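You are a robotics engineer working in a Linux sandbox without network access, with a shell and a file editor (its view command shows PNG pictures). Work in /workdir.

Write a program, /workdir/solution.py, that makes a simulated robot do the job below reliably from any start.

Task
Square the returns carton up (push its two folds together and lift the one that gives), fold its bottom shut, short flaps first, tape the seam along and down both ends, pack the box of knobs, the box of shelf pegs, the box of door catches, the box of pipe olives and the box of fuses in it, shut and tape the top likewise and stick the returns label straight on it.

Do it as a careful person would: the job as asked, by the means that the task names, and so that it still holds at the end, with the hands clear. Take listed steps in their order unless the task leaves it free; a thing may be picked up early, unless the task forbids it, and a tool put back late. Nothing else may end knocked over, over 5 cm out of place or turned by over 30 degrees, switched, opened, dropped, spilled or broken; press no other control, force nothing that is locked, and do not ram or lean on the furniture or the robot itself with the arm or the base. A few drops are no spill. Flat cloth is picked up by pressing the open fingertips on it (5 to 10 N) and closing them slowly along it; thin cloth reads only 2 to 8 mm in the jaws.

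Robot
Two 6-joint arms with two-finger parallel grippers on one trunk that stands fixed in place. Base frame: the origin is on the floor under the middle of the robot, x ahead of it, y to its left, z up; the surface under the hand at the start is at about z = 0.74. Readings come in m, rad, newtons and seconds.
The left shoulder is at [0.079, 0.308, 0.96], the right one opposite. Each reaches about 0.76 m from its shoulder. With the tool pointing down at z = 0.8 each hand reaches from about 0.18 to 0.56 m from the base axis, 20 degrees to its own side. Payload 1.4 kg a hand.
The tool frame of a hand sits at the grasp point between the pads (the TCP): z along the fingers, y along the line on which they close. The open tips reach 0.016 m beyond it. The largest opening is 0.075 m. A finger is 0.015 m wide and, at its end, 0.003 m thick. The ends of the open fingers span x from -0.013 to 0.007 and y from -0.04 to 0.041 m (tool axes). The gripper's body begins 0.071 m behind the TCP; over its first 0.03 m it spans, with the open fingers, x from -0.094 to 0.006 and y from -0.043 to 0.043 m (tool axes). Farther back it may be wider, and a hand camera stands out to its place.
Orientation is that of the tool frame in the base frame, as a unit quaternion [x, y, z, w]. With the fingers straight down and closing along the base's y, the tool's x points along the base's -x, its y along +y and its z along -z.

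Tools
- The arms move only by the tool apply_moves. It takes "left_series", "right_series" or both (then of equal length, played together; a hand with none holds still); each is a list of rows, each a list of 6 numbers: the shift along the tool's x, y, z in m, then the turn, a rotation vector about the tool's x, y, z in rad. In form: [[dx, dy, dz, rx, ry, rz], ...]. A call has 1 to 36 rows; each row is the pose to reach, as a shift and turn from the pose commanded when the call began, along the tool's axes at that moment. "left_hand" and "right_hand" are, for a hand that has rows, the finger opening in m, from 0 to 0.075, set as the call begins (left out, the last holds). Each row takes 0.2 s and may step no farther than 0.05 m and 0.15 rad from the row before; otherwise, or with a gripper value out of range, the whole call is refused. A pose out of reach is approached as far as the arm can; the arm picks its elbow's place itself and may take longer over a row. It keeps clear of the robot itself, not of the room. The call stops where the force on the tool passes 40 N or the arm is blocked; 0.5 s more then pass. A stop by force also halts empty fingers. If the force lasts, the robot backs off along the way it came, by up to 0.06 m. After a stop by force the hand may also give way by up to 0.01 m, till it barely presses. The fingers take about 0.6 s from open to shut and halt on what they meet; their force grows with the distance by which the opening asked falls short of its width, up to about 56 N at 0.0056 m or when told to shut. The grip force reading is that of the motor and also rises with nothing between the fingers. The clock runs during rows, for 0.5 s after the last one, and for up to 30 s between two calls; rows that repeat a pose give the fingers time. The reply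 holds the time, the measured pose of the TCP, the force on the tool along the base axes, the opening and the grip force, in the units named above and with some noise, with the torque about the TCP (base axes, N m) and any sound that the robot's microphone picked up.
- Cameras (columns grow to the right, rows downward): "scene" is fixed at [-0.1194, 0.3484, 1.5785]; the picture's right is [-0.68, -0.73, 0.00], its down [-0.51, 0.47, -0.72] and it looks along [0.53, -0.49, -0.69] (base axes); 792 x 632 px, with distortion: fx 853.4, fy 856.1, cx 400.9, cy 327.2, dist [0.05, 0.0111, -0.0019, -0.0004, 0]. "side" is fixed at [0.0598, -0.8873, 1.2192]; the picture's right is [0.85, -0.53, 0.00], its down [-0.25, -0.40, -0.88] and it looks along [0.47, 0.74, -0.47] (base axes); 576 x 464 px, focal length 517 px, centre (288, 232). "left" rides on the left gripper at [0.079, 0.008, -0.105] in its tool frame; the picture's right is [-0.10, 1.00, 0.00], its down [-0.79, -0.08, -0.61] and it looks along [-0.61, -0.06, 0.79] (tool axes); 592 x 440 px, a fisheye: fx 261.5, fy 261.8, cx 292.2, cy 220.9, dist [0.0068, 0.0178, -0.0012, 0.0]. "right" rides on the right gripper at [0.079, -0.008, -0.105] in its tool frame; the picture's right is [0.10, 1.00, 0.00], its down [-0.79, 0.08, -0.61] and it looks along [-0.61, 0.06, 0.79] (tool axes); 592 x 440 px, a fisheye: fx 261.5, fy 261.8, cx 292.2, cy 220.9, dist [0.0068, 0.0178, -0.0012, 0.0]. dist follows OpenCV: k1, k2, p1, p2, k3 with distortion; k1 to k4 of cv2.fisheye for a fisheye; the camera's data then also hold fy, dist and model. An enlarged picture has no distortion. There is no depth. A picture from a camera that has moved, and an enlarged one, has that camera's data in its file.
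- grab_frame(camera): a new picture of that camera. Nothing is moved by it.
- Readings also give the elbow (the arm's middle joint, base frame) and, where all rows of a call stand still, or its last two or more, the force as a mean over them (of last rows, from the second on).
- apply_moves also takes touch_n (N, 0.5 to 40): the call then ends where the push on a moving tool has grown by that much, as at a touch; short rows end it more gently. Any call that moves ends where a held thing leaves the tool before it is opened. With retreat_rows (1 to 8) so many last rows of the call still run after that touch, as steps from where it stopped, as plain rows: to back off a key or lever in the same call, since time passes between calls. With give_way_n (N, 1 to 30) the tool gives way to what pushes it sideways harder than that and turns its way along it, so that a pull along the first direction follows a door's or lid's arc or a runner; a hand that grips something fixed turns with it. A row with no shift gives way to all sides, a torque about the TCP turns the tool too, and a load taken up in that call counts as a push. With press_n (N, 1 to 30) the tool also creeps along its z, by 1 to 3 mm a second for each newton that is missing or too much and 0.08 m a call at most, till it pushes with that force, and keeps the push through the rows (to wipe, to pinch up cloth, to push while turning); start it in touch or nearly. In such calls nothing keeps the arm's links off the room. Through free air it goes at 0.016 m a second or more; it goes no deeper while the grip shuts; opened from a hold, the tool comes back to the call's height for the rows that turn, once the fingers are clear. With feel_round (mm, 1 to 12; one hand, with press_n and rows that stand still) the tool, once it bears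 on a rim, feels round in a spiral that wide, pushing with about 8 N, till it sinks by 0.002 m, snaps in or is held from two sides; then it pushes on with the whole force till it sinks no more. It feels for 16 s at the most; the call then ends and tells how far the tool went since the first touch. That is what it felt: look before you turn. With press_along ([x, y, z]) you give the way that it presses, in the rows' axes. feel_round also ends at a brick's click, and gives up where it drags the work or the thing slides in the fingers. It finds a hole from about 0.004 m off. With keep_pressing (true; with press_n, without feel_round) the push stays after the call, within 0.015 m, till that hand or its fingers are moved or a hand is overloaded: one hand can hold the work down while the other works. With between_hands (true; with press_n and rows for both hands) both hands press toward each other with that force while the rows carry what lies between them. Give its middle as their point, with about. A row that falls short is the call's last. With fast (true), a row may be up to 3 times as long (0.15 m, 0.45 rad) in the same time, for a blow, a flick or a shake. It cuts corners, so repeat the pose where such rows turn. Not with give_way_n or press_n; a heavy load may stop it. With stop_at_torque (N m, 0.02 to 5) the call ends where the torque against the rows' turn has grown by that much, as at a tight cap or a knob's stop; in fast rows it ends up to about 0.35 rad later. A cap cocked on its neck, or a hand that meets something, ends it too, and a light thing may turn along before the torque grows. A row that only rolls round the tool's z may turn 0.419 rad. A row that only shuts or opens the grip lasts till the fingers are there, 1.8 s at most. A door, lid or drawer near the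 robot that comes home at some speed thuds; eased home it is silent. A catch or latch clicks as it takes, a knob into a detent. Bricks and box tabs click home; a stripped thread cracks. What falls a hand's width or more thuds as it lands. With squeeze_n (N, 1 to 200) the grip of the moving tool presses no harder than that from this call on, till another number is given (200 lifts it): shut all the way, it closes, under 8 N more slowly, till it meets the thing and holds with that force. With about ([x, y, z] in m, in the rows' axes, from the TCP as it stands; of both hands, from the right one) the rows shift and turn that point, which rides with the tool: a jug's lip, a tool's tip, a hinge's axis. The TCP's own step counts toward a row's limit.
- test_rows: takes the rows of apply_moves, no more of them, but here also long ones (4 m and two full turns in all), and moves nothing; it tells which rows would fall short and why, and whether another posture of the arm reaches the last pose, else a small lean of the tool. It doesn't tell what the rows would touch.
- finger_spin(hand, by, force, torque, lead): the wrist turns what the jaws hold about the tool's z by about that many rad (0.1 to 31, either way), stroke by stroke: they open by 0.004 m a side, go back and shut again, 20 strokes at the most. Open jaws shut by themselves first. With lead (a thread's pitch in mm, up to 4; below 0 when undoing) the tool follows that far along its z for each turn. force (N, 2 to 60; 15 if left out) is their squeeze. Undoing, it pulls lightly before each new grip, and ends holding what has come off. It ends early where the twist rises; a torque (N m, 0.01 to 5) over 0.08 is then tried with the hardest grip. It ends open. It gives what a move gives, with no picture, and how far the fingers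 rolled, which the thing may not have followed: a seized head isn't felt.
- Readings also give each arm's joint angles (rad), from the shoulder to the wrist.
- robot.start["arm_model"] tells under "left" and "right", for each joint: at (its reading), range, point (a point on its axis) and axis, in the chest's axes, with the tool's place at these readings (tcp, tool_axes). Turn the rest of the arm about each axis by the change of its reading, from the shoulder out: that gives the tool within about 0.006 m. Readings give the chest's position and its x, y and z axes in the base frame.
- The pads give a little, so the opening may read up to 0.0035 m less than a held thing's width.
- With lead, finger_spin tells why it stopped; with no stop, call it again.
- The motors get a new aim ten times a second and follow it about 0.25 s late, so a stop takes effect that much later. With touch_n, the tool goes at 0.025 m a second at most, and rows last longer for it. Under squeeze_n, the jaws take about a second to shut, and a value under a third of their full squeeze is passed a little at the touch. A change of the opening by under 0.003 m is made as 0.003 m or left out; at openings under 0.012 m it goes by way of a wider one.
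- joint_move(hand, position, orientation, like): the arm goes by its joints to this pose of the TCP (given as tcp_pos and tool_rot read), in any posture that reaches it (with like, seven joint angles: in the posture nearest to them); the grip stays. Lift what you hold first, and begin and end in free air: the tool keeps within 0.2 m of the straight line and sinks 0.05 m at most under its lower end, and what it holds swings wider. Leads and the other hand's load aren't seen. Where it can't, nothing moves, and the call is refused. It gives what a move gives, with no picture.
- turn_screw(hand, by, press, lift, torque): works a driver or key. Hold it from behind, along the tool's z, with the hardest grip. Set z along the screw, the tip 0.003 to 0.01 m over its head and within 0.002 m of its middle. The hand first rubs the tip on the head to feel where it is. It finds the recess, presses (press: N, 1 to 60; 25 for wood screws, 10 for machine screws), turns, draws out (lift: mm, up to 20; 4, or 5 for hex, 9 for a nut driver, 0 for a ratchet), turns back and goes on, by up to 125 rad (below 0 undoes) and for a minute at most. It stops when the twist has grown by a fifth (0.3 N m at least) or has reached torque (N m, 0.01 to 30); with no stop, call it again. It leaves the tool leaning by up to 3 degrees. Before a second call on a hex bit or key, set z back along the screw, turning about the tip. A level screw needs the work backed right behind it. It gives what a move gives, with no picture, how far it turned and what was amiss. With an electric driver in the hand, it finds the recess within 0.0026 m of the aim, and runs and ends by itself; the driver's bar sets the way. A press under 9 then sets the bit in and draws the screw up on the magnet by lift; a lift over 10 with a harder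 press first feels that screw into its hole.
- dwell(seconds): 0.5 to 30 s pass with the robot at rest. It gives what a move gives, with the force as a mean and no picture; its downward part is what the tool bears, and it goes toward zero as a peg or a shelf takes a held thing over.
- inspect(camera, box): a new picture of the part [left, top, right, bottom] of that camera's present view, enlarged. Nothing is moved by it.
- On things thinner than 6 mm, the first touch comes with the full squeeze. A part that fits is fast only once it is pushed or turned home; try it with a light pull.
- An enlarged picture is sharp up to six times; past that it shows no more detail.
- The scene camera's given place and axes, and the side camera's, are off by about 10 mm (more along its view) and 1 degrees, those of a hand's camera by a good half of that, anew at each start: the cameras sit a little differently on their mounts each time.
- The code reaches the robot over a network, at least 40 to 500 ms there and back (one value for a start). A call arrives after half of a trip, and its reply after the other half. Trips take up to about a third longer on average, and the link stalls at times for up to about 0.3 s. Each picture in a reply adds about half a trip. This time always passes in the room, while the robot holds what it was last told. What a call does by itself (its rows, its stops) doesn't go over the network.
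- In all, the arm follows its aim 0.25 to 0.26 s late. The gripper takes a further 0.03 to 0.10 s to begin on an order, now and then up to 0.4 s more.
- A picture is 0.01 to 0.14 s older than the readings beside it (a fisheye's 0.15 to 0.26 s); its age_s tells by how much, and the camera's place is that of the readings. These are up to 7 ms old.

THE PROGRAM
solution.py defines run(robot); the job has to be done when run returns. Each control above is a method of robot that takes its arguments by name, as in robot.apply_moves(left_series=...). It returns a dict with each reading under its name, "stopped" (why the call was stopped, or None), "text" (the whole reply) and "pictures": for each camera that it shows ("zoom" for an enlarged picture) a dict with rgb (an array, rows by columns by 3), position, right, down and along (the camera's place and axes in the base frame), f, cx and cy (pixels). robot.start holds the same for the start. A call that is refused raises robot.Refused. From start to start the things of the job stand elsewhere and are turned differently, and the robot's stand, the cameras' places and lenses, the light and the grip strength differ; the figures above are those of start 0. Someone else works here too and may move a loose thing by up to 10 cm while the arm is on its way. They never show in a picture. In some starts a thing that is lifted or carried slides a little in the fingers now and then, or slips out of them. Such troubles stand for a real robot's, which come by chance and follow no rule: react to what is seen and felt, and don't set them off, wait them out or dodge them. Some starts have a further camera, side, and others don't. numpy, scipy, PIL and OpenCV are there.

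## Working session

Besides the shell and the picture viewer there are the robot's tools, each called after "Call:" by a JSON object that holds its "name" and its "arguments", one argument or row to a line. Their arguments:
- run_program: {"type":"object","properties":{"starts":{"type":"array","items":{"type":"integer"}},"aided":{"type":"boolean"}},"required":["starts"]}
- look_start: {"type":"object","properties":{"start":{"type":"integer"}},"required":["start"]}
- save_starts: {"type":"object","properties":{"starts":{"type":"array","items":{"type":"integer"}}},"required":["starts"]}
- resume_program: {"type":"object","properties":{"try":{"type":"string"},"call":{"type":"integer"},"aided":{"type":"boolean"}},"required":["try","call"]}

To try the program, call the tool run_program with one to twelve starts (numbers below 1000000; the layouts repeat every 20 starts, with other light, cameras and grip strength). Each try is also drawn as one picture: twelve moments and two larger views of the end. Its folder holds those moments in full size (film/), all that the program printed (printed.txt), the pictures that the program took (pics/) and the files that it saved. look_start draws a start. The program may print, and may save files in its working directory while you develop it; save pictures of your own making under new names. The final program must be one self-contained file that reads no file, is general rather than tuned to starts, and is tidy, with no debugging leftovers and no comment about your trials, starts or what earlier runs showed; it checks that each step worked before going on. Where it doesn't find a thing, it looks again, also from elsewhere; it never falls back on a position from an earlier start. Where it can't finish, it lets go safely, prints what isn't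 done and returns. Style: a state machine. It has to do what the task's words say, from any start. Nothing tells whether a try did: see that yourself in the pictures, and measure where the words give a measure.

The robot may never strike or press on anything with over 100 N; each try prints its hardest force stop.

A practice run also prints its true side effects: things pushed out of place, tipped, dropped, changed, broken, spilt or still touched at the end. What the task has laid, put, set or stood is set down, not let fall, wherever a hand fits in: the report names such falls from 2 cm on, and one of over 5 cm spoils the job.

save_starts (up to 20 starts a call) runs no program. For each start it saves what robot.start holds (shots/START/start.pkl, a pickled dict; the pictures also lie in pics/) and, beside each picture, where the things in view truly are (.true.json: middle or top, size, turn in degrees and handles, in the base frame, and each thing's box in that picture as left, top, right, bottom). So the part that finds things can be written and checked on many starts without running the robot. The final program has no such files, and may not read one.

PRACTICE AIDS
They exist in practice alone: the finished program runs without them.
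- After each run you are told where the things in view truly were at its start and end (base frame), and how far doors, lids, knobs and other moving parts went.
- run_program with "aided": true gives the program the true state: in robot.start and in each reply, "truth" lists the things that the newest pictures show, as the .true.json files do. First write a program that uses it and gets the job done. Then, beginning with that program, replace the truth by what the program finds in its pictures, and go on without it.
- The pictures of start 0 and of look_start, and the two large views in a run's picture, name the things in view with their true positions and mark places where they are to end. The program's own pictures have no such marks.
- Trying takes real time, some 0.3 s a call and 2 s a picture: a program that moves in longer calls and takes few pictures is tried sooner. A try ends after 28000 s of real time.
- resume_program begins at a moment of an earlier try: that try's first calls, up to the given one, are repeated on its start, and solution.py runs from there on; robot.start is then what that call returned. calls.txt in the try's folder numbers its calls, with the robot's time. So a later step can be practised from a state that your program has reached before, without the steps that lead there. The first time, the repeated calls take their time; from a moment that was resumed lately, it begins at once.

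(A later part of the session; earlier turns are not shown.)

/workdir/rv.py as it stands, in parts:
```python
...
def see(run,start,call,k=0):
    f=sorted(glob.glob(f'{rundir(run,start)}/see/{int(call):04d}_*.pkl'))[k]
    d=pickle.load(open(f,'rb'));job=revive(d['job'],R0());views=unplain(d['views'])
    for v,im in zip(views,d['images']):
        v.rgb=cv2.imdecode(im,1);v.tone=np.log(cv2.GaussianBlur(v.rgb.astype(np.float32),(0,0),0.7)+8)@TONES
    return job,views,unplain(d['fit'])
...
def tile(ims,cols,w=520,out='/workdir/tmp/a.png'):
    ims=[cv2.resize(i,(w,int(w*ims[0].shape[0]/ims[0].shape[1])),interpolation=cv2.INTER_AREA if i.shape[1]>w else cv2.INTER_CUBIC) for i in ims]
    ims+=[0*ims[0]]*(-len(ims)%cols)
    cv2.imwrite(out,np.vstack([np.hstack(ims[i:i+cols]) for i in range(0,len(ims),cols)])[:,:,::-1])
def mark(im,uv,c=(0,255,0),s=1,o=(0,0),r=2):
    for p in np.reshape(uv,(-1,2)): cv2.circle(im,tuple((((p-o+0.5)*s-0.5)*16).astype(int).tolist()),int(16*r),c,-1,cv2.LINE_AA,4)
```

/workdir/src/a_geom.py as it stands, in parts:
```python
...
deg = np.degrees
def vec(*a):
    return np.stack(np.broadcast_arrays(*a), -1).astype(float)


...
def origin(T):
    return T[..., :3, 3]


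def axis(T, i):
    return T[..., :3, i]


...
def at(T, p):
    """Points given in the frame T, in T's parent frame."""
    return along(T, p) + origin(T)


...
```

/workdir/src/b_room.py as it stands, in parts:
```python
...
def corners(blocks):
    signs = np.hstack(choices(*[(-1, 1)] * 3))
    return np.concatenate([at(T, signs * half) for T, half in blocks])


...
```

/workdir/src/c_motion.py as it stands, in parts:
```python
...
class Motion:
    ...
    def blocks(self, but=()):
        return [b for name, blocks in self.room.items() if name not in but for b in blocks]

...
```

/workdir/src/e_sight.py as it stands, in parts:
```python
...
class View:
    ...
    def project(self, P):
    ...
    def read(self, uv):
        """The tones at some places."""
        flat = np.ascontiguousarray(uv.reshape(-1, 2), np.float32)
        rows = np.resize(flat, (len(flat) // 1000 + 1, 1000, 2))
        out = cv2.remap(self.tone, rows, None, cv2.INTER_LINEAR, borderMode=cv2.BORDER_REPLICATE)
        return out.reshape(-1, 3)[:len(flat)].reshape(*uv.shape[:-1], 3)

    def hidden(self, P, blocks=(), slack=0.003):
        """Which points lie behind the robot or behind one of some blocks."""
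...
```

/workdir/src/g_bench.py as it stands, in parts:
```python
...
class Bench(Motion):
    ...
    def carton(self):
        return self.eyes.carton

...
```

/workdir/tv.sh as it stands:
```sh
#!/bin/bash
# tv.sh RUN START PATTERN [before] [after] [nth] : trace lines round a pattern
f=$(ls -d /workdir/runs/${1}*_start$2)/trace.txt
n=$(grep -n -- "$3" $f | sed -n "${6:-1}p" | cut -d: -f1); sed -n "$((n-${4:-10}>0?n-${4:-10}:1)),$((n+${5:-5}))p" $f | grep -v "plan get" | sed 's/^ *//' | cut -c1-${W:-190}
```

```bash
cd /workdir; cat src/e_sight.py | sed -n 1,130p; cat rv.py
```

```text
# ----------------------------------------------------------------------------
# Pictures, and the outlines of things in them.
# ----------------------------------------------------------------------------
TONES = np.array([[1 / 3, 1, 0.5], [1 / 3, -1, 0.5], [1 / 3, 0, -1]], np.float32)
EDGES = [(a, b, sa, sb) for a, b in ((0, 1), (1, 2), (0, 2)) for sa in (-1, 1) for sb in (-1, 1)]


class View:
    """A picture and its camera. Its tones are brightness, redness and yellowness, as logarithms; the last two
    give a colour's hue and strength."""

    def __init__(self, picture, camera):
        self.camera = camera
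        R = np.column_stack([picture[key] for key in ("right", "down", "along")])
        self.T = self.given = pose(picture["position"], Rotation.from_matrix(R).as_matrix())
        self.f = vec(picture["f"], picture.get("fy", picture["f"]))
        self.centre = vec(picture["cx"], picture["cy"])
        self.fisheye = picture.get("model") == "fisheye"
        self.dist = np.array(picture.get("dist", np.zeros(5)), float)
        self.size = vec(*picture["rgb"].shape[1::-1])
        self.tone = np.log(cv2.GaussianBlur(picture["rgb"].astype(np.float32), (0, 0), 0.7) + 8) @ TONES
        self.screen = NO_BALLS
        self.rgb = picture["rgb"]  # DEV

    def project(self, P):
        x, y, z = np.moveaxis((P - origin(self.T)) @ self.T[:3, :3], -1, 0)
        k = self.dist
        if self.fisheye:
            r = np.hypot(x, y) + 1e-12
            t = np.arctan2(r, z)
            s = t * (1 + t * t * (k[0] + t * t * (k[1] + t * t * (k[2] + t * t * k[3])))) / r
            a, b = x * s, y * s
        else:
            a, b = x / np.maximum(z, 1e-3), y / np.maximum(z, 1e-3)
            r2 = np.minimum(a * a + b * b, 1.5)
            s = 1 + r2 * (k[0] + r2 * (k[1] + r2 * k[4]))
            a, b = a * s + 2 * k[2] * a * b + k[3] * (r2 + 2 * a * a), b * s + k[2] * (r2 + 2 * b * b) + 2 * k[3] * a * b
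        return np.stack([a, b], -1) * self.f + self.centre

    def inside(self, uv, margin=3):
        ok = (uv > margin).all(-1) & (uv < self.size - 1 - margin).all(-1)
        if self.fisheye:
            ok &= norm(uv - self.centre) < self.size[0] / 2 - 8 - margin
        return ok

    def read(self, uv):
        """The tones at some places."""
        flat = np.ascontiguousarray(uv.reshape(-1, 2), np.float32)
        rows = np.resize(flat, (len(flat) // 1000 + 1, 1000, 2))
        out = cv2.remap(self.tone, rows, None, cv2.INTER_LINEAR, borderMode=cv2.BORDER_REPLICATE)
        return out.reshape(-1, 3)[:len(flat)].reshape(*uv.shape[:-1], 3)

    def hidden(self, P, blocks=(), slack=0.003):
        """Which points lie behind the robot or behind one of some blocks."""
        eye = origin(self.T)
        far = norm(P - eye)
        rays = (P - eye) / far[:, None]
        to = self.screen[:, :3] - eye
        ahead = rays @ to.T
        out = ((ahead > 0) & (ahead < far[:, None]) & (dot(to, to) - ahead ** 2 < self.screen[:, 3] ** 2)).any(1)
        for T, half in blocks:
            start, way = (eye - origin(T)) @ T[:3, :3], rays @ T[:3, :3] + 1e-12
            a, b = (-half - start) / way, (half - start) / way
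            enter, leave = np.minimum(a, b).max(1), np.maximum(a, b).min(1)
            out |= (enter + 2e-4 < leave) & (enter > 0) & (enter < far - slack)
        return out

    def sample(self, P, blocks=()):
        """The tones at some points, and which of those are in sight."""
        uv = self.project(P)
        return self.read(uv), self.inside(uv) & ~self.hidden(P.reshape(-1, 3), blocks).reshape(P.shape[:-1])

    def ridges(self, reach):
        """For eight directions, how much more of an edge lies within some pixels of each place than is usual there."""
        smooth = cv2.GaussianBlur(self.tone, (0, 0), 1.0)
        gx, gy = (cv2.Sobel(smooth, cv2.CV_32F, k, 1 - k) / 8 for k in (1, 0))
        xx, xy, yy = (cv2.GaussianBlur(dot(a, b), (0, 0), 1.5) for a, b in ((gx, gx), (gx, gy), (gy, gy)))
        out = []
        for angle in np.arange(8) * math.pi / 4:
            across = np.maximum(0, (xx - yy) * math.cos(angle) + 2 * xy * math.sin(angle) - 0.6 * (xx + yy))
            near = cv2.dilate(across / (0.4 * (xx + yy) + 1e-4), np.ones((2 * reach + 1,) * 2))
            out.append(near - cv2.blur(near, (8 * reach + 1,) * 2))
        return np.array(out)


def rim(half, eye, step):
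    """Points of a drum's rim on the end that faces an eye, with the ways along the rim and into the drum."""
    out = heading(np.linspace(0, 2 * math.pi, max(12, int(6.3 * half[0] / step)), endpoint=False))
    return out * half[0] + Z * half[2] * np.sign(eye[2]), np.cross(Z, out), -out


def contour(half, eye, step, seamless):
    """Points of a block's outline as an eye sees it, with the ways along the outline and into the block."""
    found = []
    for a, b, sa, sb in EDGES:
        c = 3 - a - b
        n = int(2 * half[c] / step + 0.3)
        if (sa * eye[a] > half[a]) != (sb * eye[b] > half[b]) and half[c] > 0.004 \
                and not seamless[2 * a + (sa > 0)] and not seamless[2 * b + (sb > 0)]:
            edge = np.zeros((3, n, 3))
            edge[0, :, a], edge[0, :, b], edge[1, :, c] = sa * half[a], sb * half[b], 1
            edge[2] = -edge[0] / math.hypot(half[a], half[b])
            edge[0, :, c] = ((np.arange(n) + 0.5) * 2 / max(n, 1) - 1) * half[c]
            found.append(edge)
    return np.concatenate(found + [np.zeros((3, 0, 3))], 1)


class Outline:
    """Points on the edges of a thing that a camera sees, with the normals that point off the thing."""

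    def __init__(self, view, thing, others=(), spacing=9):
        blocks, seamless, found = thing.blocks(), thing.seamless(), []
        for i, (T, half) in enumerate(blocks):
            eye = (origin(view.T) - origin(T)) @ T[:3, :3]
            step = min(max(0.004, spacing * norm(eye) / min(view.f[0], 1000)), half.max() / 3)
            found.append(rim(half, eye, step) if i in thing.round else contour(half, eye, step, seamless[i]))
        part = np.concatenate([np.full(len(edges[0]), i) for i, edges in enumerate(found)])
        local, ahead, inward = (np.concatenate(v) for v in zip(*found))
        T = np.array([T for T, _ in blocks])[part]
        P = at(T, local)
        uv = view.project(P)
        normal = unit(view.project(P + 1e-3 * along(T, ahead)) - uv)[:, ::-1] * (1, -1)
        normal = times(-np.sign(dot(view.project(P + 1e-3 * along(T, inward)) - uv, normal) + 1e-12), normal)
        solid = [b for i, b in enumerate(blocks) if i not in thing.round]
        keep = view.inside(uv) & ~view.hidden(P, [*solid, *others])
        self.view, self.thing = view, thing
        self.part, self.local, self.P, self.uv, self.normal = (v[keep] for v in (part, local, P, uv, normal))
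        self.scale = view.f[0] / norm(self.P - origin(view.T))
"""review helpers: from rv import *; job,views,fit=see('051',5,'0036')"""
import sys,os,glob,pickle
sys.path.insert(0,'/workdir')
exec(''.join(open(f).read() for f in sorted(glob.glob('/workdir/src/*.py'))))
def note(*a): print(*a)
class R0:
    Refused=Exception
def rundir(run,start): return glob.glob(f'/workdir/runs/{run}*_start{start}')[0]
def see(run,start,call,k=0):
    f=sorted(glob.glob(f'{rundir(run,start)}/see/{int(call):04d}_*.pkl'))[k]
    d=pickle.load(open(f,'rb'));job=revive(d['job'],R0());views=unplain(d['views'])
    for v,im in zip(views,d['images']):
        v.rgb=cv2.imdecode(im,1);v.tone=np.log(cv2.GaussianBlur(v.rgb.astype(np.float32),(0,0),0.7)+8)@TONES
    return job,views,unplain(d['fit'])
def cp(run,start,call): return revive(pickle.load(open(glob.glob(f'{rundir(run,start)}/cp_{int(call):04d}_*')[0],'rb'))['job'],R0())
def tile(ims,cols,w=520,out='/workdir/tmp/a.png'):
    ims=[cv2.resize(i,(w,int(w*ims[0].shape[0]/ims[0].shape[1])),interpolation=cv2.INTER_AREA if i.shape[1]>w else cv2.INTER_CUBIC) for i in ims]
    ims+=[0*ims[0]]*(-len(ims)%cols)
    cv2.imwrite(out,np.vstack([np.hstack(ims[i:i+cols]) for i in range(0,len(ims),cols)])[:,:,::-1])
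def mark(im,uv,c=(0,255,0),s=1,o=(0,0),r=2):
    for p in np.reshape(uv,(-1,2)): cv2.circle(im,tuple((((p-o+0.5)*s-0.5)*16).astype(int).tolist()),int(16*r),c,-1,cv2.LINE_AA,4)
```

```bash
cd /workdir; cat > tmp/t1.py <<'E'
from rv import *
ims=[]
for c in (437,460,501):
    job,views,fit=see('053',10,c)
    v=views[0]; im=v.rgb.copy()
    mark(im,v.project(corners(fit.blocks())),r=1.5)
    ims.append(im)
    print(origin(v.T).round(3),axis(v.T,2).round(2))
    P=at(fit.T,vec(np.linspace(-.04,.04,9),0,fit.size[2]/2))
    t=v.read(v.project(P)); print(np.c_[t[:,0],deg(np.arctan2(t[:,2],t[:,1])),np.hypot(t[:,1],t[:,2])].round(2).T, v.hidden(P,job.carton.blocks()), v.hidden(P,[]))
tile(ims,3,530)
E
./py tmp/t1.py; sed -n 130,244p src/e_sight.py; cat src/f_eyes.py | sed -n 95,176p
```

```text
[ 0.428 -0.236  1.105] [-0.1   0.56 -0.82]
[[ 3.7   4.28  4.1   4.23  4.28  4.2   4.32  4.29  4.35]
 [ 4.06 58.81 59.23 52.74 63.88 55.   53.1  56.44 32.87]
 [ 0.35  0.29  0.28  0.28  0.27  0.26  0.26  0.25  0.19]] [False False False False False False False False False] [False False False False False False False False False]
[ 0.408 -0.169  1.123] [ 0.08 -0.35 -0.93]
[[ 3.51  4.64  4.32  4.31  4.64  4.44  4.31  4.69  3.28]
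 [66.05 70.89 60.63 55.4  55.35 56.98 56.43 61.73 55.66]
 [ 0.59  0.22  0.27  0.26  0.22  0.22  0.24  0.23  0.62]] [False False False False False False False False False] [False False False False False False False False False]
[ 0.343 -0.239  0.975] [ 0.47  0.48 -0.74]
[[ 4.23  4.24  4.26  4.23  4.31  4.24  4.29  4.31  4.31]
 [58.59 59.26 57.12 57.5  59.12 57.96 58.3  58.76 58.3 ]
 [ 0.58  0.57  0.55  0.59  0.55  0.58  0.54  0.55  0.54]] [ True  True  True  True  True  True  True  True  True] [False False False False False False False False False]
        self.scale = view.f[0] / norm(self.P - origin(view.T))
        self.blur = np.hypot(0.6, 0.0008 * self.scale)

    def slopes(self, changes):
        """How many pixels each point moves off the thing as the camera is nudged, and as the thing's parts change."""
        g = columns(*(dot(self.view.project(self.P + 1e-5 * e) - self.uv, self.normal) / 1e-5 for e in (X, Y, Z)))
        camera = -np.hstack([g, np.cross(self.P - origin(self.view.T), g)])
        return camera, dot(at(changes[:, self.part], self.local), g).T

    def steps(self, reach):
        """For each point, the likeliest steps in the picture across its edge: how far off they lie and their weights."""
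        pitch = np.maximum(0.7, 0.0005 * self.scale)
        n = int(np.clip(np.max(reach / pitch, initial=0), 6, 90)) + 6
        across = np.arange(-n, n + 1) * pitch[:, None]
        line = self.uv[:, None] + across[..., None] * self.normal[:, None]
        tangent = self.normal[:, ::-1] * (1, -1) * pitch[:, None]
        tones = np.mean([self.view.read(line + k * tangent[:, None]) for k in (-5, -2.5, 0, 2.5, 5)], 0)
        slope = norm(ndimage.gaussian_filter1d(tones, 1.1, axis=1, order=1) * (1, 1.5, 1.5))
        low, mid, high = slope[:, 5:-7], slope[:, 6:-6], slope[:, 7:-5]
        place = across[:, 6:-6] + pitch[:, None] * np.clip((high - low) / (2 * (2 * mid - low - high) + 1e-9), -0.5, 0.5)
        beside = ndimage.uniform_filter1d(tones, 3, axis=1)
        weight = (mid > low) & (mid >= high) & self.view.inside(line[:, 6:-6])
        weight = weight * mid ** 2 / (mid ** 2 + 0.014 ** 2)
        weight = weight * self.thing.likeness(beside[:, 2:-10], beside[:, 10:-2], self.part[:, None])
        best = np.argsort(-weight, axis=1)[:, :6]
        return np.take_along_axis(place, best, 1), np.take_along_axis(weight, best, 1)

    def met(self, slack=1.0):
        """How well each point lies on a step in the picture."""
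        place, weight = self.steps(3 * slack * self.blur)
        return (weight * np.exp(-0.5 * (place / (1.3 * slack * self.blur[:, None])) ** 2)).max(1)


def evidence(met):
    """How much some points of an outline speak for it (above zero) or against it."""
    return float(np.log((met + 0.1) / 0.35).sum())


def consensus(J, place, weight, blur, mean, cov, starts):
    """The change that brings most points of an outline onto steps in the pictures, from several first guesses.
    Also gives what the pictures tell of that change, as an information matrix."""
    values, vectors = np.linalg.eigh(cov)
    root = (vectors * np.sqrt(np.maximum(values, 0)))[:, values > 1e-12]
    A, base = J @ root, J @ mean
    n = root.shape[1]
    z = np.random.default_rng(0).normal(size=(starts, n)) * np.linspace(0.3, 1.5, starts)[:, None]
    z[0] = np.linalg.lstsq(root, -mean, rcond=None)[0]
    spread = norm(A) * (0.5 if starts > 1 else 0)
    pairs = (A[:, :, None] * A[:, None, :]).reshape(len(A), n * n)
    for width in (1, 0.7, 0.5, 0.35, 0.25, 0.17, 0.1, 0.05, 0, 0, 0, 0):
        sigma = np.hypot(1.3 * blur, width * spread)
        off = (place - (z @ A.T + base)[..., None]) / sigma[:, None]
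        met = weight * np.exp(-0.5 * np.minimum(off * off, 50))
        share = met / (met.sum(2, keepdims=True) + 0.08)
        trust = 0.25 * share.sum(2) / sigma ** 2
        aim = dot(share, place) / (share.sum(2) + 1e-9) - base
        z = np.linalg.solve((trust @ pairs).reshape(-1, n, n) + np.eye(n), ((trust * aim) @ A)[..., None])[..., 0]
        if width == 0.17 and starts > 24:
            z = z[np.argsort(0.5 * dot(z, z) - 0.25 * np.log(1 + met.max(2) / 0.08).sum(1))[:starts // 2]]
    k = int(np.argmax(0.25 * np.log(1 + met.max(2) / 0.08).sum(1) - 0.5 * dot(z, z)))
    return mean + root @ z[k], (J.T * trust[k]) @ J


class Fit:
    """A thing fitted to its outlines in some views. The covariance is that of six nudges for each view's camera
    and then of the thing's own changes."""

    def __init__(self, views, thing, cov, others=(), starts=(40, 8, 1), first=None):
        cameras, n = [view.T for view in views], 6 * len(views)
        self.change = np.zeros(len(cov)) if first is None else np.concatenate([np.zeros(n), first])
        for count, share in zip(starts + (0,), (1, 0.4, 0.1, 0)[-len(starts) - 1:]):
            self.thing = thing.moved(self.change[n:])
            for i, view in enumerate(views):
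                view.T = nudged(cameras[i], self.change[6 * i:])
            outlines = [Outline(view, self.thing, others) for view in views]
            if not count:
                break
            parts = np.array([[T for T, _ in thing.moved(self.change[n:] + 1e-5 * e).blocks()]
                              for e in np.eye(len(cov) - n + 1, len(cov) - n)])
            rows = []
            for i, outline in enumerate(outlines):
                J = np.zeros((len(outline.uv), len(cov)))
                J[:, 6 * i:6 * i + 6], J[:, n:] = outline.slopes((parts[:-1] - parts[-1]) / 1e-5)
                rows.append((J, *outline.steps(3 * share * np.sqrt(dot(J @ cov, J))), outline.blur))
            step, self.information = consensus(*map(np.concatenate, zip(*rows)), -self.change, cov, count)
            self.change = self.change + step
        self.met = [outline.met() for outline in outlines]
        self.part = np.concatenate([outline.part for outline in outlines])
        self.count = len(self.part)
        self.share = float((np.concatenate(self.met) > 0.3).sum() / max(self.count, 1))
        self.evidence = evidence(np.concatenate(self.met))
        self.cameras = [view.T for view in views]  # DEV
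        for view, T in zip(views, cameras):
            view.T = T


def search(views, thing, reach, turns, count=5):
    """The likeliest few places for a thing within some reach of where it is, turned about the vertical."""
    line = np.arange(-reach, reach + 1e-6, 0.01)
    shifts = np.hstack([*choices(line, line), np.zeros((len(line) ** 2, 1))])
    score = np.zeros((len(turns), len(shifts)))
    for view in views:
        ridges = view.ridges(int(np.clip(0.008 * view.f[0] / norm(origin(view.T) - origin(thing.T)), 3, 12)))
        screen, view.screen = view.screen, NO_BALLS
        for k, turn in enumerate(turns):
            outline = Outline(view, thing.placed(nudged(thing.T, vec(0, 0, 0, 0, 0, turn))), spacing=24)
            uv = view.project(outline.P + shifts[:, None])
            way = np.round(yaw_of(outline.normal) * 8 / math.pi).astype(int) % 8
            u, v = np.moveaxis(np.clip(uv, 0, view.size - 1).astype(int), -1, 0)
            score[k] += (ridges[way, v, u] * view.inside(uv)).sum(1)
        view.screen = screen
    cube = score.reshape(len(turns), len(line), len(line))
    peaks = np.flatnonzero(cube == ndimage.maximum_filter(cube, 3))
    best = zip(*np.unravel_index(peaks[np.argsort(-score.flat[peaks])[:count]], score.shape))
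    return [thing.placed(nudged(thing.T, np.append(shifts[i], (0, 0, turns[k])))) for k, i in best]
        self.motion.room["carton"] = carton.blocks()

    def loosen(self, sigma):
        self.cov[CARTON, CARTON] += np.diag(sigma ** 2)

    def fit(self, views, others=(), **options):
        """The carton fitted to some views, without yet being believed."""
        M = np.zeros((6 * len(views) + 15, len(self.cov)))
        M[-15:, CARTON] = np.eye(15)
        play = np.zeros(len(M))
        for i, view in enumerate(map(self.aligned, views)):
            errors = self.errors[SPAN[view.camera]]
            moved = np.array([self.camera(view, errors + 1e-5 * e) for e in np.eye(len(errors))])
            M[6 * i:6 * i + 6, SPAN[view.camera]] = nudge_between(view.T, moved).T / 1e-5
            play[6 * i:6 * i + 6] = HAND_PLAY * (1 if view.camera in HANDS else 0.15)
        cov = M @ self.cov @ M.T + np.diag(play ** 2 + 1e-11)
        fit = Fit(views, self.carton, cov, others, **options)
        fit.M, fit.cov = M, cov
        return fit

    def believe(self, fit):
        spread = self.cov @ fit.M.T
        self.errors = self.errors + (spread @ np.linalg.solve(fit.cov, fit.change))[:CARTON.start]
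        told = np.linalg.solve(np.eye(len(fit.cov)) + fit.information @ fit.cov, fit.information)
        self.cov -= spread @ (told + told.T) @ spread.T / 2
        self.carton = fit.thing
        self.motion.room["carton"] = self.carton.blocks()
        self.correct_arms()

    def correct_arms(self):
        for hand, arm in self.arms.items():
            arm.linkage = Linkage(hand, self.errors[SPAN[hand]])

    def pin(self):
        """Lets the carton's present place and heading define the frame that everything is counted in."""
        known = CARTON.start + np.array([0, 1, 5])
        self.cov -= self.cov[:, known] @ np.linalg.solve(self.cov[np.ix_(known, known)], self.cov[known])

    def gains(self, hand, Q):
        """How much a look from each of some postures would tell of an arm's errors."""
        errors = self.errors[SPAN[hand]]
        moved = np.array([Linkage(hand, errors + 1e-5 * e).camera(Q) for e in np.eye(len(errors))])
        M = np.moveaxis(nudge_between(Linkage(hand, errors).camera(Q), moved) / 1e-5 / (2 * HAND_PLAY), 0, -1)
        return np.linalg.slogdet(np.eye(6) + M @ self.cov[SPAN[hand], SPAN[hand]] @ np.swapaxes(M, 1, 2))[1]

    def refine(self, thing, views, sigma, others=(), **options):
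        """A thing other than the carton, fitted to the views that show it best."""
        P = corners(thing.blocks())
        worth = [view.sample(P, others)[1].mean() ** 2 * math.sqrt(view.f[0]) / norm(origin(view.T) - P.mean(0)) for view in views]
        views = [views[i] for i in np.argsort(worth)[::-1][:3]]
        play = [HAND_PLAY * (0.4 if view.camera in HANDS else 1) for view in views]
        return Fit(views, thing, np.diag(np.concatenate([*play, sigma]) ** 2), others, **options)

    def locate(self, thing, views, x_range, y_range, others=()):
        """Finds a thing by its colour within some bounds, at its height and turned any way; or None."""
        step, z = 0.005, origin(thing.T)[2]
        P = ground(x_range, y_range, z, step)
        shown = mosaic(views, P, thing.colour, others)[0]
        blobs = ndimage.gaussian_filter(shown, 0.018 / step) - ndimage.gaussian_filter(shown, 0.06 / step)
        peaks = np.flatnonzero((blobs == ndimage.maximum_filter(blobs, 13)) & (blobs > max(0.01, 0.3 * blobs.max())))
        centred = thing.placed(pose(-thing.heart))
        body = np.concatenate([at(T, np.hstack(choices(*[np.linspace(-0.9, 0.9, 6)] * 2, [0])) * half)
                               for T, half in centred.blocks()[:2]])
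        line = np.arange(-8, 9) * step
        dx, dy, yaw = choices(line, line, np.arange(0, thing.period, rad(10)))
        cells = np.moveaxis(at(lying(dx, dy, 0, yaw), body)[..., :2] / step + 50, -1, 0)
        fits = []
        for x, y, _ in P.reshape(-1, 3)[peaks[np.argsort(-blobs.flat[peaks])[:3]]]:
            patch = np.array([ground((x - 0.25, x + 0.25), (y - 0.25, y + 0.25), z + k * thing.size[2], step) for k in (-0.4, 0.4)])
            cover = ndimage.map_coordinates(mosaic(views, patch, thing.surface, others)[0].mean(0), cells, order=1).mean(1)
            for _ in range(4):
                k = int(np.argmax(cover))
                guess = thing.placed(lying(x + dx[k, 0], y + dy[k, 0], z, yaw[k, 0]) @ centred.T)
                fits.append(self.refine(guess, views, doubt(0.006, 0.12), others, starts=(16, 4)))
                cover[((np.hypot(dx - dx[k], dy - dy[k]) < 0.016) & (np.abs(wrap(yaw - yaw[k], thing.period)) < 0.4))[:, 0]] = 0
            if max(fit.share for fit in fits) > 0.65:
                break
        best = max(fits, key=lambda fit: (fit.share - 0.2) * math.sqrt(fit.count), default=None)
        if best:
            best = self.refine(best.thing, views, doubt(0.003, 0.06), others, starts=(16, 1))
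        self.last = best  # DEV
        return thing.placed(level(best.thing.T, z)) if best and best.count >= 12 and best.share > 0.33 else None
```

View /workdir/tmp/a.png

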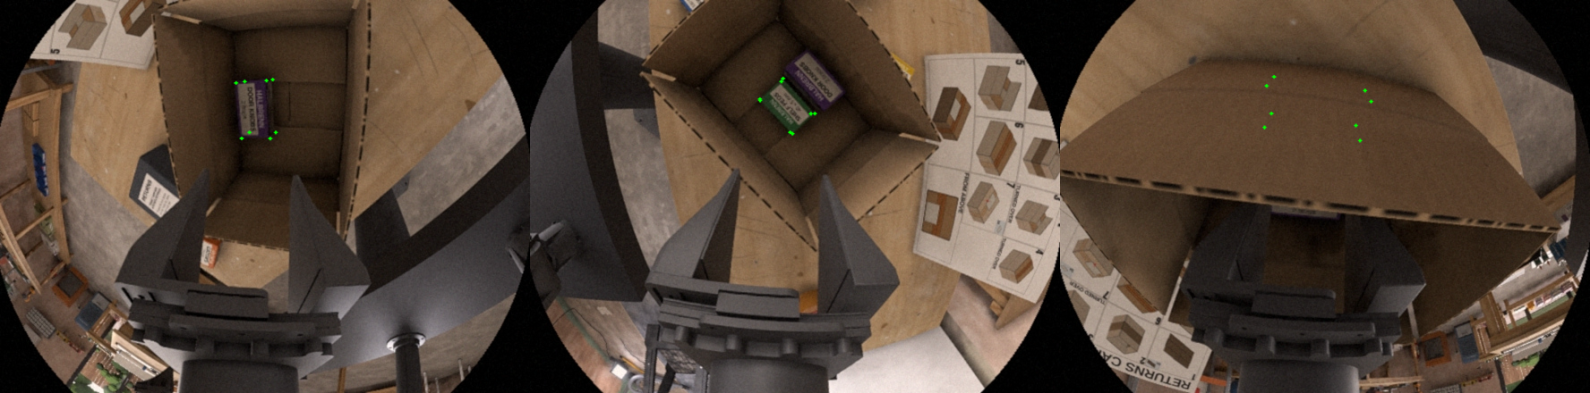

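```bash
cd /workdir; W=210 ./tv.sh 053 27 "TROUBLE SQUARE" 16 26; echo ----; W=200 ./tv.sh 053 13 "TROUBLE" 8 2; ls runs/053_start13/ runs/053_start27/
```

```text
[80] t=128.4 r p=[325,-578,757] e=[0,2,-2] a=0 F=[0,0,0] w=67
[81] t=130.2 r p=[304,-590,825] e=[2,3,-1] a=1 F=[0,0,-1] w=67
see confirm fuses [83] sc+ri share 0.97 n 60 0.97/0.95 p [ 0.322 -0.582  0.753] yaw 31.9 TRUE [0.322, -0.584, 0.754] -148.0 0
=== SQUARE call 83 t=130.2 real 340
plan square the carton: 0.0206 (86 of 108)
squaring 0.02 [25] [0.1] [0.25] [0.] 0.035 0.034
[84] t=135.0 l p=[342,-74,808] e=[-1,1,0] a=0 F=[-1,2,0] w=23 r p=[541,-480,807] e=[0,2,-1] a=0 F=[3,-1,0] w=16
see watch [87] sc+le+ri share 0.97 n 390 0.97/0.97/0.97 p [ 0.445 -0.28   0.747] wall [ 0.408 -0.204  0.742] yaw -64.3 up 0.00 corner 2 flaps [3, 0, -1, 6] TRUE [0.409, -0.207, 0.742] yaw -64.0 tilt 0 bw=178
[88] t=137.9 l p=[343,-73,764] e=[-1,1,1] a=0 F=[1,0,1] w=0 r p=[541,-481,764] e=[0,2,2] a=0 F=[2,-1,1] w=0
[89] t=139.1 r p=[543,-482,760] e=[3,1,-2] a=0 F=[2,0,0] w=0
[90] t=140.3 r p=[537,-482,758] e=[-3,0,-5] a=1 F=[2,0,0] w=0
[91] t=141.3 l p=[344,-76,757] e=[-1,2,1] a=0 F=[-2,2,1] w=0 r p=[537,-480,756] e=[-1,-1,0] a=1 F=[3,-2,3] w=0
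[92] t=142.9 l p=[344,-78,758] e=[-6,9,0] a=2 F=[-3,6,9] w=0 r p=[533,-467,756] e=[-1,3,-2] a=1 F=[5,-4,1] w=0
[93] t=145.4 l p=[341,-73,756] e=[-9,14,-2] a=4 F=[-5,12,12] w=0 r p=[531,-461,757] e=[-3,9,-1] a=2 F=[3,-11,0] w=0
[94] t=148.4 l p=[341,-72,755] e=[-8,13,-2] a=4 F=[-5,10,8] w=0 r p=[525,-443,861] e=[9,-16,-1] a=3 F=[6,-10,2] w=0
[95] t=151.8 l p=[340,-71,754] e=[-16,30,-10] a=8 F=[0,1,1] w=0 r p=[486,-332,928] e=[27,-31,24] a=7 F=[0,0,-1] w=0 | stopped: stopped in row 13 (right hand): the force on the tool passed its limit at 40 N (the
!!! TROUBLE SQUARE stopped in row 13 (right hand): the force on the tool passed its limit at 40 N (the readings are from after the stop)
[97] t=153.7 l p=[344,-75,756] e=[0,0,0] a=0 F=[1,0,0] w=0 r p=[483,-322,919] e=[1,4,-2] a=1 F=[1,0,1] w=0
[98] t=155.1 l p=[344,-75,756] e=[0,0,0] a=0 F=[0,0,0] w=0
[99] t=156.7 l p=[345,-75,814] e=[1,0,-3] a=0 F=[1,0,-1] w=0
[100] t=159.3 l p=[361,-87,900] e=[0,1,-4] a=0 F=[-1,1,-1] w=0 r p=[397,-316,916] e=[-2,3,-5] a=2 F=[0,-1,0] w=0
see watch [103] sc+le+ri share 0.42 n 520 0.49/0.35/0.38 p [ 0.445 -0.272  0.748] wall [ 0.406 -0.196  0.739] yaw -62.6 up 0.00 corner 4 flaps [10, -7, -1, 9] TRUE [0.415, -0.196, 0.742] yaw -61.0 tilt 0 lw=15 
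see seek [104] sc+le+ri share 0.42 n 520 0.49/0.35/0.38 p [ 0.445 -0.272  0.748] wall [ 0.406 -0.196  0.739] yaw -62.6 up 0.00 corner 4 flaps [10, -7, -1, 9] TRUE [0.415, -0.196, 0.742] yaw -61.0 tilt 0 lw=15 b
see unfold [104] sc+le+ri share 0.48 n 435 0.61/0.36/0.45 p [ 0.445 -0.271  0.748] wall [ 0.405 -0.196  0.741] yaw -61.7 up 0.00 corner 3 flaps [8, -14, -1, 8] TRUE [0.415, -0.196, 0.742] yaw -61.0 tilt 0 lw=15
!!! in recovery look_again the carton isn't seen
=== CLEAR call 104 t=159.3 real 424
site [ 0.39 -0.15  0.74] -57.0 0.0
site [ 0.448 -0.155  0.74 ] -54.0 0.0
=== SQUARE call 104 t=159.3 real 425
plan square the carton: 0.0206 (83 of 108)
squaring 0.02 [25] [0.1] [0.25] [0.] 0.029 0.034
[105] t=167.2 l p=[336,-67,808] e=[-1,1,0] a=0 F=[0,1,1] w=0 r p=[545,-465,801] e=[-1,6,-7] a=1 F=[-4,1,0] w=0
see watch [108] sc+le+ri share 0.48 n 490 0.56/0.42/0.40 p [ 0.445 -0.269  0.751] wall [ 0.406 -0.193  0.743] yaw -62.6 up 0.00 corner 4 flaps [11, -23, -1, 5] TRUE [0.415, -0.196, 0.742] yaw -61.0 tilt 0 rw=15
see seek [109] sc+le+ri share 0.48 n 490 0.56/0.42/0.40 p [ 0.445 -0.269  0.751] wall [ 0.406 -0.193  0.743] yaw -62.6 up 0.00 corner 4 flaps [11, -23, -1, 5] TRUE [0.415, -0.196, 0.742] yaw -61.0 tilt 0 rw=15 
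see unfold [109] sc+le+ri share 0.55 n 329 0.66/0.48/0.52 p [ 0.446 -0.268  0.752] wall [ 0.407 -0.193  0.745] yaw -62.6 up 0.01 corner 3 flaps [11, 2, -2, 4] TRUE [0.415, -0.196, 0.742] yaw -61.0 tilt 0 rw=15 
[110] t=172.4 l p=[337,-65,764] e=[-2,0,1] a=1 F=[0,0,1] w=0 r p=[545,-464,756] e=[-2,4,-6] a=1 F=[-3,1,0] w=0
[111] t=173.6 l p=[340,-63,762] e=[1,2,-1] a=0 F=[0,-2,0] w=0 r p=[543,-465,757] e=[-3,3,-6] a=1 F=[0,0,0] w=0
[112] t=174.8 l p=[339,-64,762] e=[0,1,-1] a=0 F=[0,2,0] w=0 r p=[545,-467,759] e=[-2,1,-3] a=1 F=[-1,2,0] w=0
[113] t=175.8 l p=[341,-67,758] e=[1,2,2] a=0 F=[-3,4,4] w=0 r p=[547,-466,756] e=[2,-1,0] a=1 F=[5,-3,1] w=0
[114] t=177.3 l p=[341,-67,758] e=[-4,10,0] a=2 F=[-5,8,13] w=0 r p=[540,-451,756] e=[-1,5,-2] a=1 F=[5,-4,0] w=0
[115] t=180.1 l p=[338,-62,756] e=[-7,15,-2] a=4 F=[-10,17,14] w=0 r p=[541,-449,764] e=[1,6,6] a=1 F=[8,-12,2] w=0
[116] t=183.2 l p=[339,-62,755] e=[-5,14,-2] a=3 F=[-4,11,11] w=0 r p=[506,-394,856] e=[-15,19,-5] a=5 F=[4,-4,5] w=0
[117] t=186.6 l p=[354,-84,758] e=[2,7,-6] a=1 F=[-1,3,0] w=0 r p=[449,-287,891] e=[-11,2,-13] a=4 F=[4,-1,3] w=0
----
[85] t=100.5 l p=[297,69,888] e=[-1,0,-2] a=0 F=[1,-1,-1] w=0
[86] t=106.5 r p=[365,-205,866] e=[6,-5,10] a=2 F=[1,-4,9] w=0
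[87] t=112.4 r p=[386,-334,907] e=[-1,0,-2] a=0 F=[1,1,0] w=0
[88] t=113.6 r p=[393,-363,957] e=[0,1,-1] a=0 F=[-1,0,-2] w=0
[89] t=115.9 l p=[284,10,969] e=[-2,0,-1] a=0 F=[0,0,-1] w=0 r p=[323,-260,997] e=[-1,-1,-2] a=0 F=[1,0,1] w=0
see watch [93] sc+si+le+ri share 0.98 n 738 0.99/0.99/0.95/0.99 p [ 0.365 -0.2    0.828] wall [ 0.364 -0.195  0.741] yaw -77.6 up 0.00 corner 87 flaps [0, -1, -1, 0] TRUE [0.373, -0.194, 0.742] yaw -7
=== STAND call 93 t=115.9 real 316
plan stand the carton up: -0.0022 (0 of 8)
!!! TROUBLE STAND the arms can't stand the carton up
[94] t=118.0 l p=[284,9,972] e=[0,-1,2] a=0 F=[1,0,0] w=0 r p=[320,-260,994] e=[-1,0,-1] a=0 F=[1,-1,1] w=0
[95] t=119.2 l p=[284,9,972] e=[0,-1,2] a=0 F=[1,0,0] w=0
runs/053_start13/:
calls.txt
cp_0000_SURVEY.pkl
cp_0053_CLEAR.pkl
cp_0072_SQUARE.pkl
cp_0093_STAND.pkl
cp_0100_STAND.pkl
film
film.png
pics
printed.txt
see
solution.py
trace.txt

runs/053_start27/:
calls.txt
cp_0000_SURVEY.pkl
cp_0027_CLEAR.pkl
cp_0068_CLEAR.pkl
cp_0083_SQUARE.pkl
cp_0104_CLEAR.pkl
cp_0104_SQUARE.pkl
cp_0125_STAND.pkl
cp_0141_BOTTOM_SHORT.pkl
film
film.png
pics
printed.txt
see
solution.py
trace.txt
```

```bash
cd /workdir; W=220 ./tv.sh 053 10 "^ *\[363\]" 26 22
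```

```text
[336] t=446.8 l p=[347,-81,944] e=[-3,3,0] a=1 F=[0,0,20] w=74
[337] t=448.3 l p=[347,-81,944] e=[-3,3,1] a=0 F=[0,-1,15] w=36/4
see gauge [341] sc+si+le+ri share 0.77 n 198 0.95/0.27/0.96 p [ 0.531 -0.357  0.993] yaw 131.0
roller in hand off by [0.4 1.9 2.5]
see watch [344] sc+si+le share 0.96 n 533 0.94/0.95/0.97 p [ 0.393 -0.147  0.877] wall [ 0.32  -0.194  0.877] yaw -56.7 up 1.00 corner 90 flaps [90, 90, 89, 90] TRUE [0.323, -0.202, 0.876] yaw -57.0 tilt 90 lbf=90 lw=90 
[345] t=451.9 r p=[519,-338,1047] e=[0,0,-5] a=1 F=[3,-2,-2] w=22/52
[346] t=453.0 r p=[519,-337,1049] e=[-1,1,-3] a=1 F=[1,-1,-4] w=22/52
[347] t=454.1 r p=[520,-339,1052] e=[0,0,0] a=0 F=[2,0,-6] w=22/52
[348] t=455.4 r p=[510,-325,1054] e=[0,-2,2] a=1 F=[3,-1,-3] w=22/52
roller [132.   1.   2.] []
[349] t=457.1 r p=[512,-325,1056] e=[0,0,4] a=1 F=[1,-4,-6] w=22/52 | heard: rip
[350] t=459.2 r p=[512,-326,1092] e=[1,0,1] a=1 F=[2,-3,-6] w=22/52 | heard: rip
roller [135.   2.  40.] ['rip', 'rip']
roller [135.   2.  40.] ['rip', 'rip']
[351] t=460.7 r p=[511,-325,1094] e=[-1,1,3] a=0 F=[0,0,-4] w=22/52
[352] t=463.2 r p=[482,-280,1140] e=[-1,1,2] a=0 F=[2,-1,-2] w=22/52
[353] t=464.3 r p=[483,-283,1138] e=[0,-1,1] a=0 F=[0,0,-3] w=22/52
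[354] t=465.4 r p=[484,-284,1124] e=[1,-2,3] a=0 F=[2,0,-2] w=22/52 | heard: rip
roller [114.  -1.  61.] ['rip', 'rip', 'rip']
[355] t=467.1 r p=[484,-282,1127] e=[1,0,3] a=1 F=[1,-1,3] w=22/52
[356] t=470.0 r p=[438,-217,1132] e=[-6,7,2] a=2 F=[2,-2,6] w=22/52 | heard: rip
roller [60. -1. 64.] ['rip', 'rip', 'rip', 'rip']
[357] t=472.1 l p=[348,-80,1001] e=[1,0,3] a=1 F=[-2,3,-2] w=30
[358] t=475.6 l p=[410,-35,969] e=[3,-3,-2] a=1 F=[0,-1,1] w=0
see watch [361] sc+si+le share 0.96 n 535 0.93/0.97/0.97 p [ 0.393 -0.147  0.877] wall [ 0.32  -0.194  0.878] yaw -56.6 up 1.00 corner 90 flaps [90, 90, 90, 90] TRUE [0.323, -0.202, 0.876] yaw -57.0 tilt 90 lbf=90 bbf=90
[362] t=479.1 l p=[406,-36,938] e=[-1,-5,2] a=2 F=[1,0,16] w=0
[363] t=487.0 r p=[252,73,1062] e=[-12,23,-24] a=10 F=[0,-2,-4] w=22/52 | heard: rip, rip, rip, snap
roller [-162.    8.   19.] ['rip', 'rip', 'rip', 'rip', 'rip', 'rip', 'rip', 'snap']
[364] t=488.4 r p=[236,92,1091] e=[0,0,4] a=3 F=[1,-4,-6] w=22/53
see watch [367] sc+si+le share 0.86 n 511 0.66/0.91/0.89 p [ 0.392 -0.147  0.877] wall [ 0.319 -0.195  0.878] yaw -56.7 up 1.00 corner 90 flaps [90, 89, 90, 89] TRUE [0.322, -0.202, 0.876] yaw -57.0 tilt 90 lbf=90 bbf=90
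[368] t=491.8 r p=[232,101,1047] e=[0,2,6] a=3 F=[0,1,-4] w=22/52
[369] t=492.9 r p=[231,100,1042] e=[-1,1,1] a=1 F=[0,-2,-5] w=22/52
[370] t=494.0 r p=[233,98,1041] e=[1,-1,0] a=0 F=[0,-3,-4] w=22/52
[371] t=495.1 r p=[238,88,1039] e=[-2,3,-2] a=0 F=[-1,3,-4] w=22/52 | heard: rip
roller [-134.   -1.   37.] ['rip', 'rip', 'rip', 'rip', 'rip', 'rip', 'rip', 'snap', 'rip']
[372] t=496.6 r p=[238,90,1042] e=[0,1,0] a=0 F=[-2,2,-4] w=22/52
[373] t=498.7 r p=[238,90,1003] e=[1,1,2] a=1 F=[-3,3,-4] w=22/52 | heard: rip
roller [-136.    2.    1.] ['rip', 'rip', 'rip', 'rip', 'rip', 'rip', 'rip', 'snap', 'rip', 'rip']
roller [-136.    2.    1.] []
[374] t=500.4 r p=[257,60,1033] e=[-1,0,-3] a=1 F=[-3,4,-5] w=22/52
roller [-135.   -0.   -2.] []
[375] t=502.1 r p=[275,34,1055] e=[-1,2,1] a=1 F=[-5,7,-2] w=22/52 | heard: snap
[376] t=505.0 r p=[255,65,1143] e=[0,1,-1] a=0 F=[0,-3,-6] w=22/52
[377] t=507.1 l p=[406,-39,986] e=[0,-2,-7] a=1 F=[5,-1,0] w=0
[378] t=509.6 l p=[394,70,1013] e=[-1,-2,-7] a=1 F=[3,0,0] w=0
plan lay the gun down: 1.0152 (97 of 97)
[379] t=515.8 r p=[464,-547,922] e=[0,0,0] a=0 F=[-2,2,-4] w=22/52
[380] t=518.3 r p=[407,-654,818] e=[0,-3,0] a=2 F=[-1,2,-4] w=22/51
[381] t=519.6 r p=[414,-647,777] e=[-1,-1,0] a=1 F=[-1,1,-4] w=22/52
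```

```bash
cd /workdir; grep -h -A12 "  squaring" runs/05[0-3]*/trace.txt runs/04[79]*/trace.txt | grep -v "see \|plan" | sed 's/^ *//' | cut -c1-150 | awk '/squaring/{print; next} {split($0,a,"r p="); if (a[2] ~ /,(8[0-9][0-9]|9[0-9][0-9])\] e/ && $0 ~ /l p=\[[-0-9]*,[-0-9]*,7[56]/) print}'; grep -n "TRUE" runs/053_start27/trace.txt | sed -n '/\[103\]/p' | cut -c150-300; ls runs/053_start27/film; cat runs/053_start27/calls.txt | sed -n 92,98p | cut -c1-200; ./py -c "
from rv import *
import cv2
a=cv2.imread(glob.glob('runs/053_start27/see/0103*.jpg')[0]); cv2.imwrite('tmp/a.png',a)"
```

```text
squaring 0.02 [25] [0.1] [0.1] [0.] 0.014 0.022
[71] t=105.6 l p=[416,-56,751] e=[-3,-1,-6] a=1 F=[2,4,0] w=0 r p=[425,-433,860] e=[1,2,-2] a=1 F=[2,-8,4] w=0
[72] t=109.1 l p=[415,-52,750] e=[-4,20,-14] a=5 F=[1,6,0] w=0 r p=[424,-305,921] e=[0,-8,18] a=3 F=[-2,-3,11] w=0
squaring 0.02 [25] [0.1] [0.1] [0.] 0.014 0.049
[76] t=109.0 l p=[330,-64,769] e=[2,-6,5] a=2 F=[-2,2,1] w=0 r p=[372,-263,888] e=[-3,15,-14] a=5 F=[-1,-2,-1] w=0
squaring 0.02 [25] [0.1] [0.25] [0.] 0.035 0.033
squaring 0.02 [25] [0.1] [0.25] [0.] 0.037 0.033
squaring 0.02 [25] [0.1] [0.1] [0.] 0.014 0.02
[73] t=104.4 l p=[416,-44,750] e=[-4,10,-7] a=3 F=[2,5,2] w=0 r p=[428,-451,863] e=[4,-17,2] a=3 F=[3,-13,2] w=0
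squaring 0.02 [25] [0.1] [0.1] [0.] 0.014 0.051
[83] t=94.1 l p=[318,-33,751] e=[-6,9,-6] a=3 F=[0,8,5] w=0 r p=[404,-429,864] e=[1,-15,3] a=3 F=[2,-10,2] w=0
[84] t=97.5 l p=[318,-29,750] e=[-11,30,-14] a=7 F=[-3,17,10] w=0 r p=[386,-292,925] e=[10,-14,22] a=6 F=[1,-4,12] w=0
squaring 0.02 [25] [0.1] [0.25] [0.] 0.035 0.034
[94] t=148.4 l p=[341,-72,755] e=[-8,13,-2] a=4 F=[-5,10,8] w=0 r p=[525,-443,861] e=[9,-16,-1] a=3 F=[6,-10,2] w=0
[95] t=151.8 l p=[340,-71,754] e=[-16,30,-10] a=8 F=[0,1,1] w=0 r p=[486,-332,928] e=[27,-31,24] a=7 F=[0,0,-1] w=0 | stopped: stopped in row 13 (righ
[97] t=153.7 l p=[344,-75,756] e=[0,0,0] a=0 F=[1,0,0] w=0 r p=[483,-322,919] e=[1,4,-2] a=1 F=[1,0,1] w=0
squaring 0.02 [25] [0.1] [0.25] [0.] 0.029 0.034
[116] t=183.2 l p=[339,-62,755] e=[-5,14,-2] a=3 F=[-4,11,11] w=0 r p=[506,-394,856] e=[-15,19,-5] a=5 F=[4,-4,5] w=0
[117] t=186.6 l p=[354,-84,758] e=[2,7,-6] a=1 F=[-1,3,0] w=0 r p=[449,-287,891] e=[-11,2,-13] a=4 F=[4,-1,3] w=0
squaring 0.02 [25] [0.1] [0.1] [0.] 0.012 0.033
[76] t=114.7 l p=[412,-52,751] e=[-2,10,-6] a=2 F=[2,7,3] w=0 r p=[414,-458,861] e=[-1,-16,0] a=2 F=[1,-11,2] w=0
squaring 0.02 [25] [0.1] [0.1] [0.] 0.045 0.028
[72] t=90.2 l p=[417,-100,755] e=[-1,0,-2] a=0 F=[2,4,1] w=0 r p=[473,-493,863] e=[6,-16,2] a=3 F=[2,-11,2] w=0
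[73] t=93.4 l p=[419,-93,751] e=[-1,24,-13] a=5 F=[-4,10,3] w=0 r p=[456,-344,916] e=[5,-4,13] a=3 F=[1,-2,10] w=0
[10, -7, -1, 9] TRUE [0.415, -0.196, 0.742] yaw -61.0 tilt 0 lw=15 bw=165 rw=15
00_0s.png
01_12s.png
02_34s.png
03_53s.png
04_73s.png
05_92s.png
06_105s.png
07_126s.png
08_152s.png
09_169s.png
10_206s.png
11_236s.png
92 142.9 s apply_moves
93 145.4 s apply_moves
94 148.4 s apply_moves
95 151.8 s apply_moves
96 152.8 s joint_move
97 153.7 s apply_moves
98 155.1 s apply_moves
```

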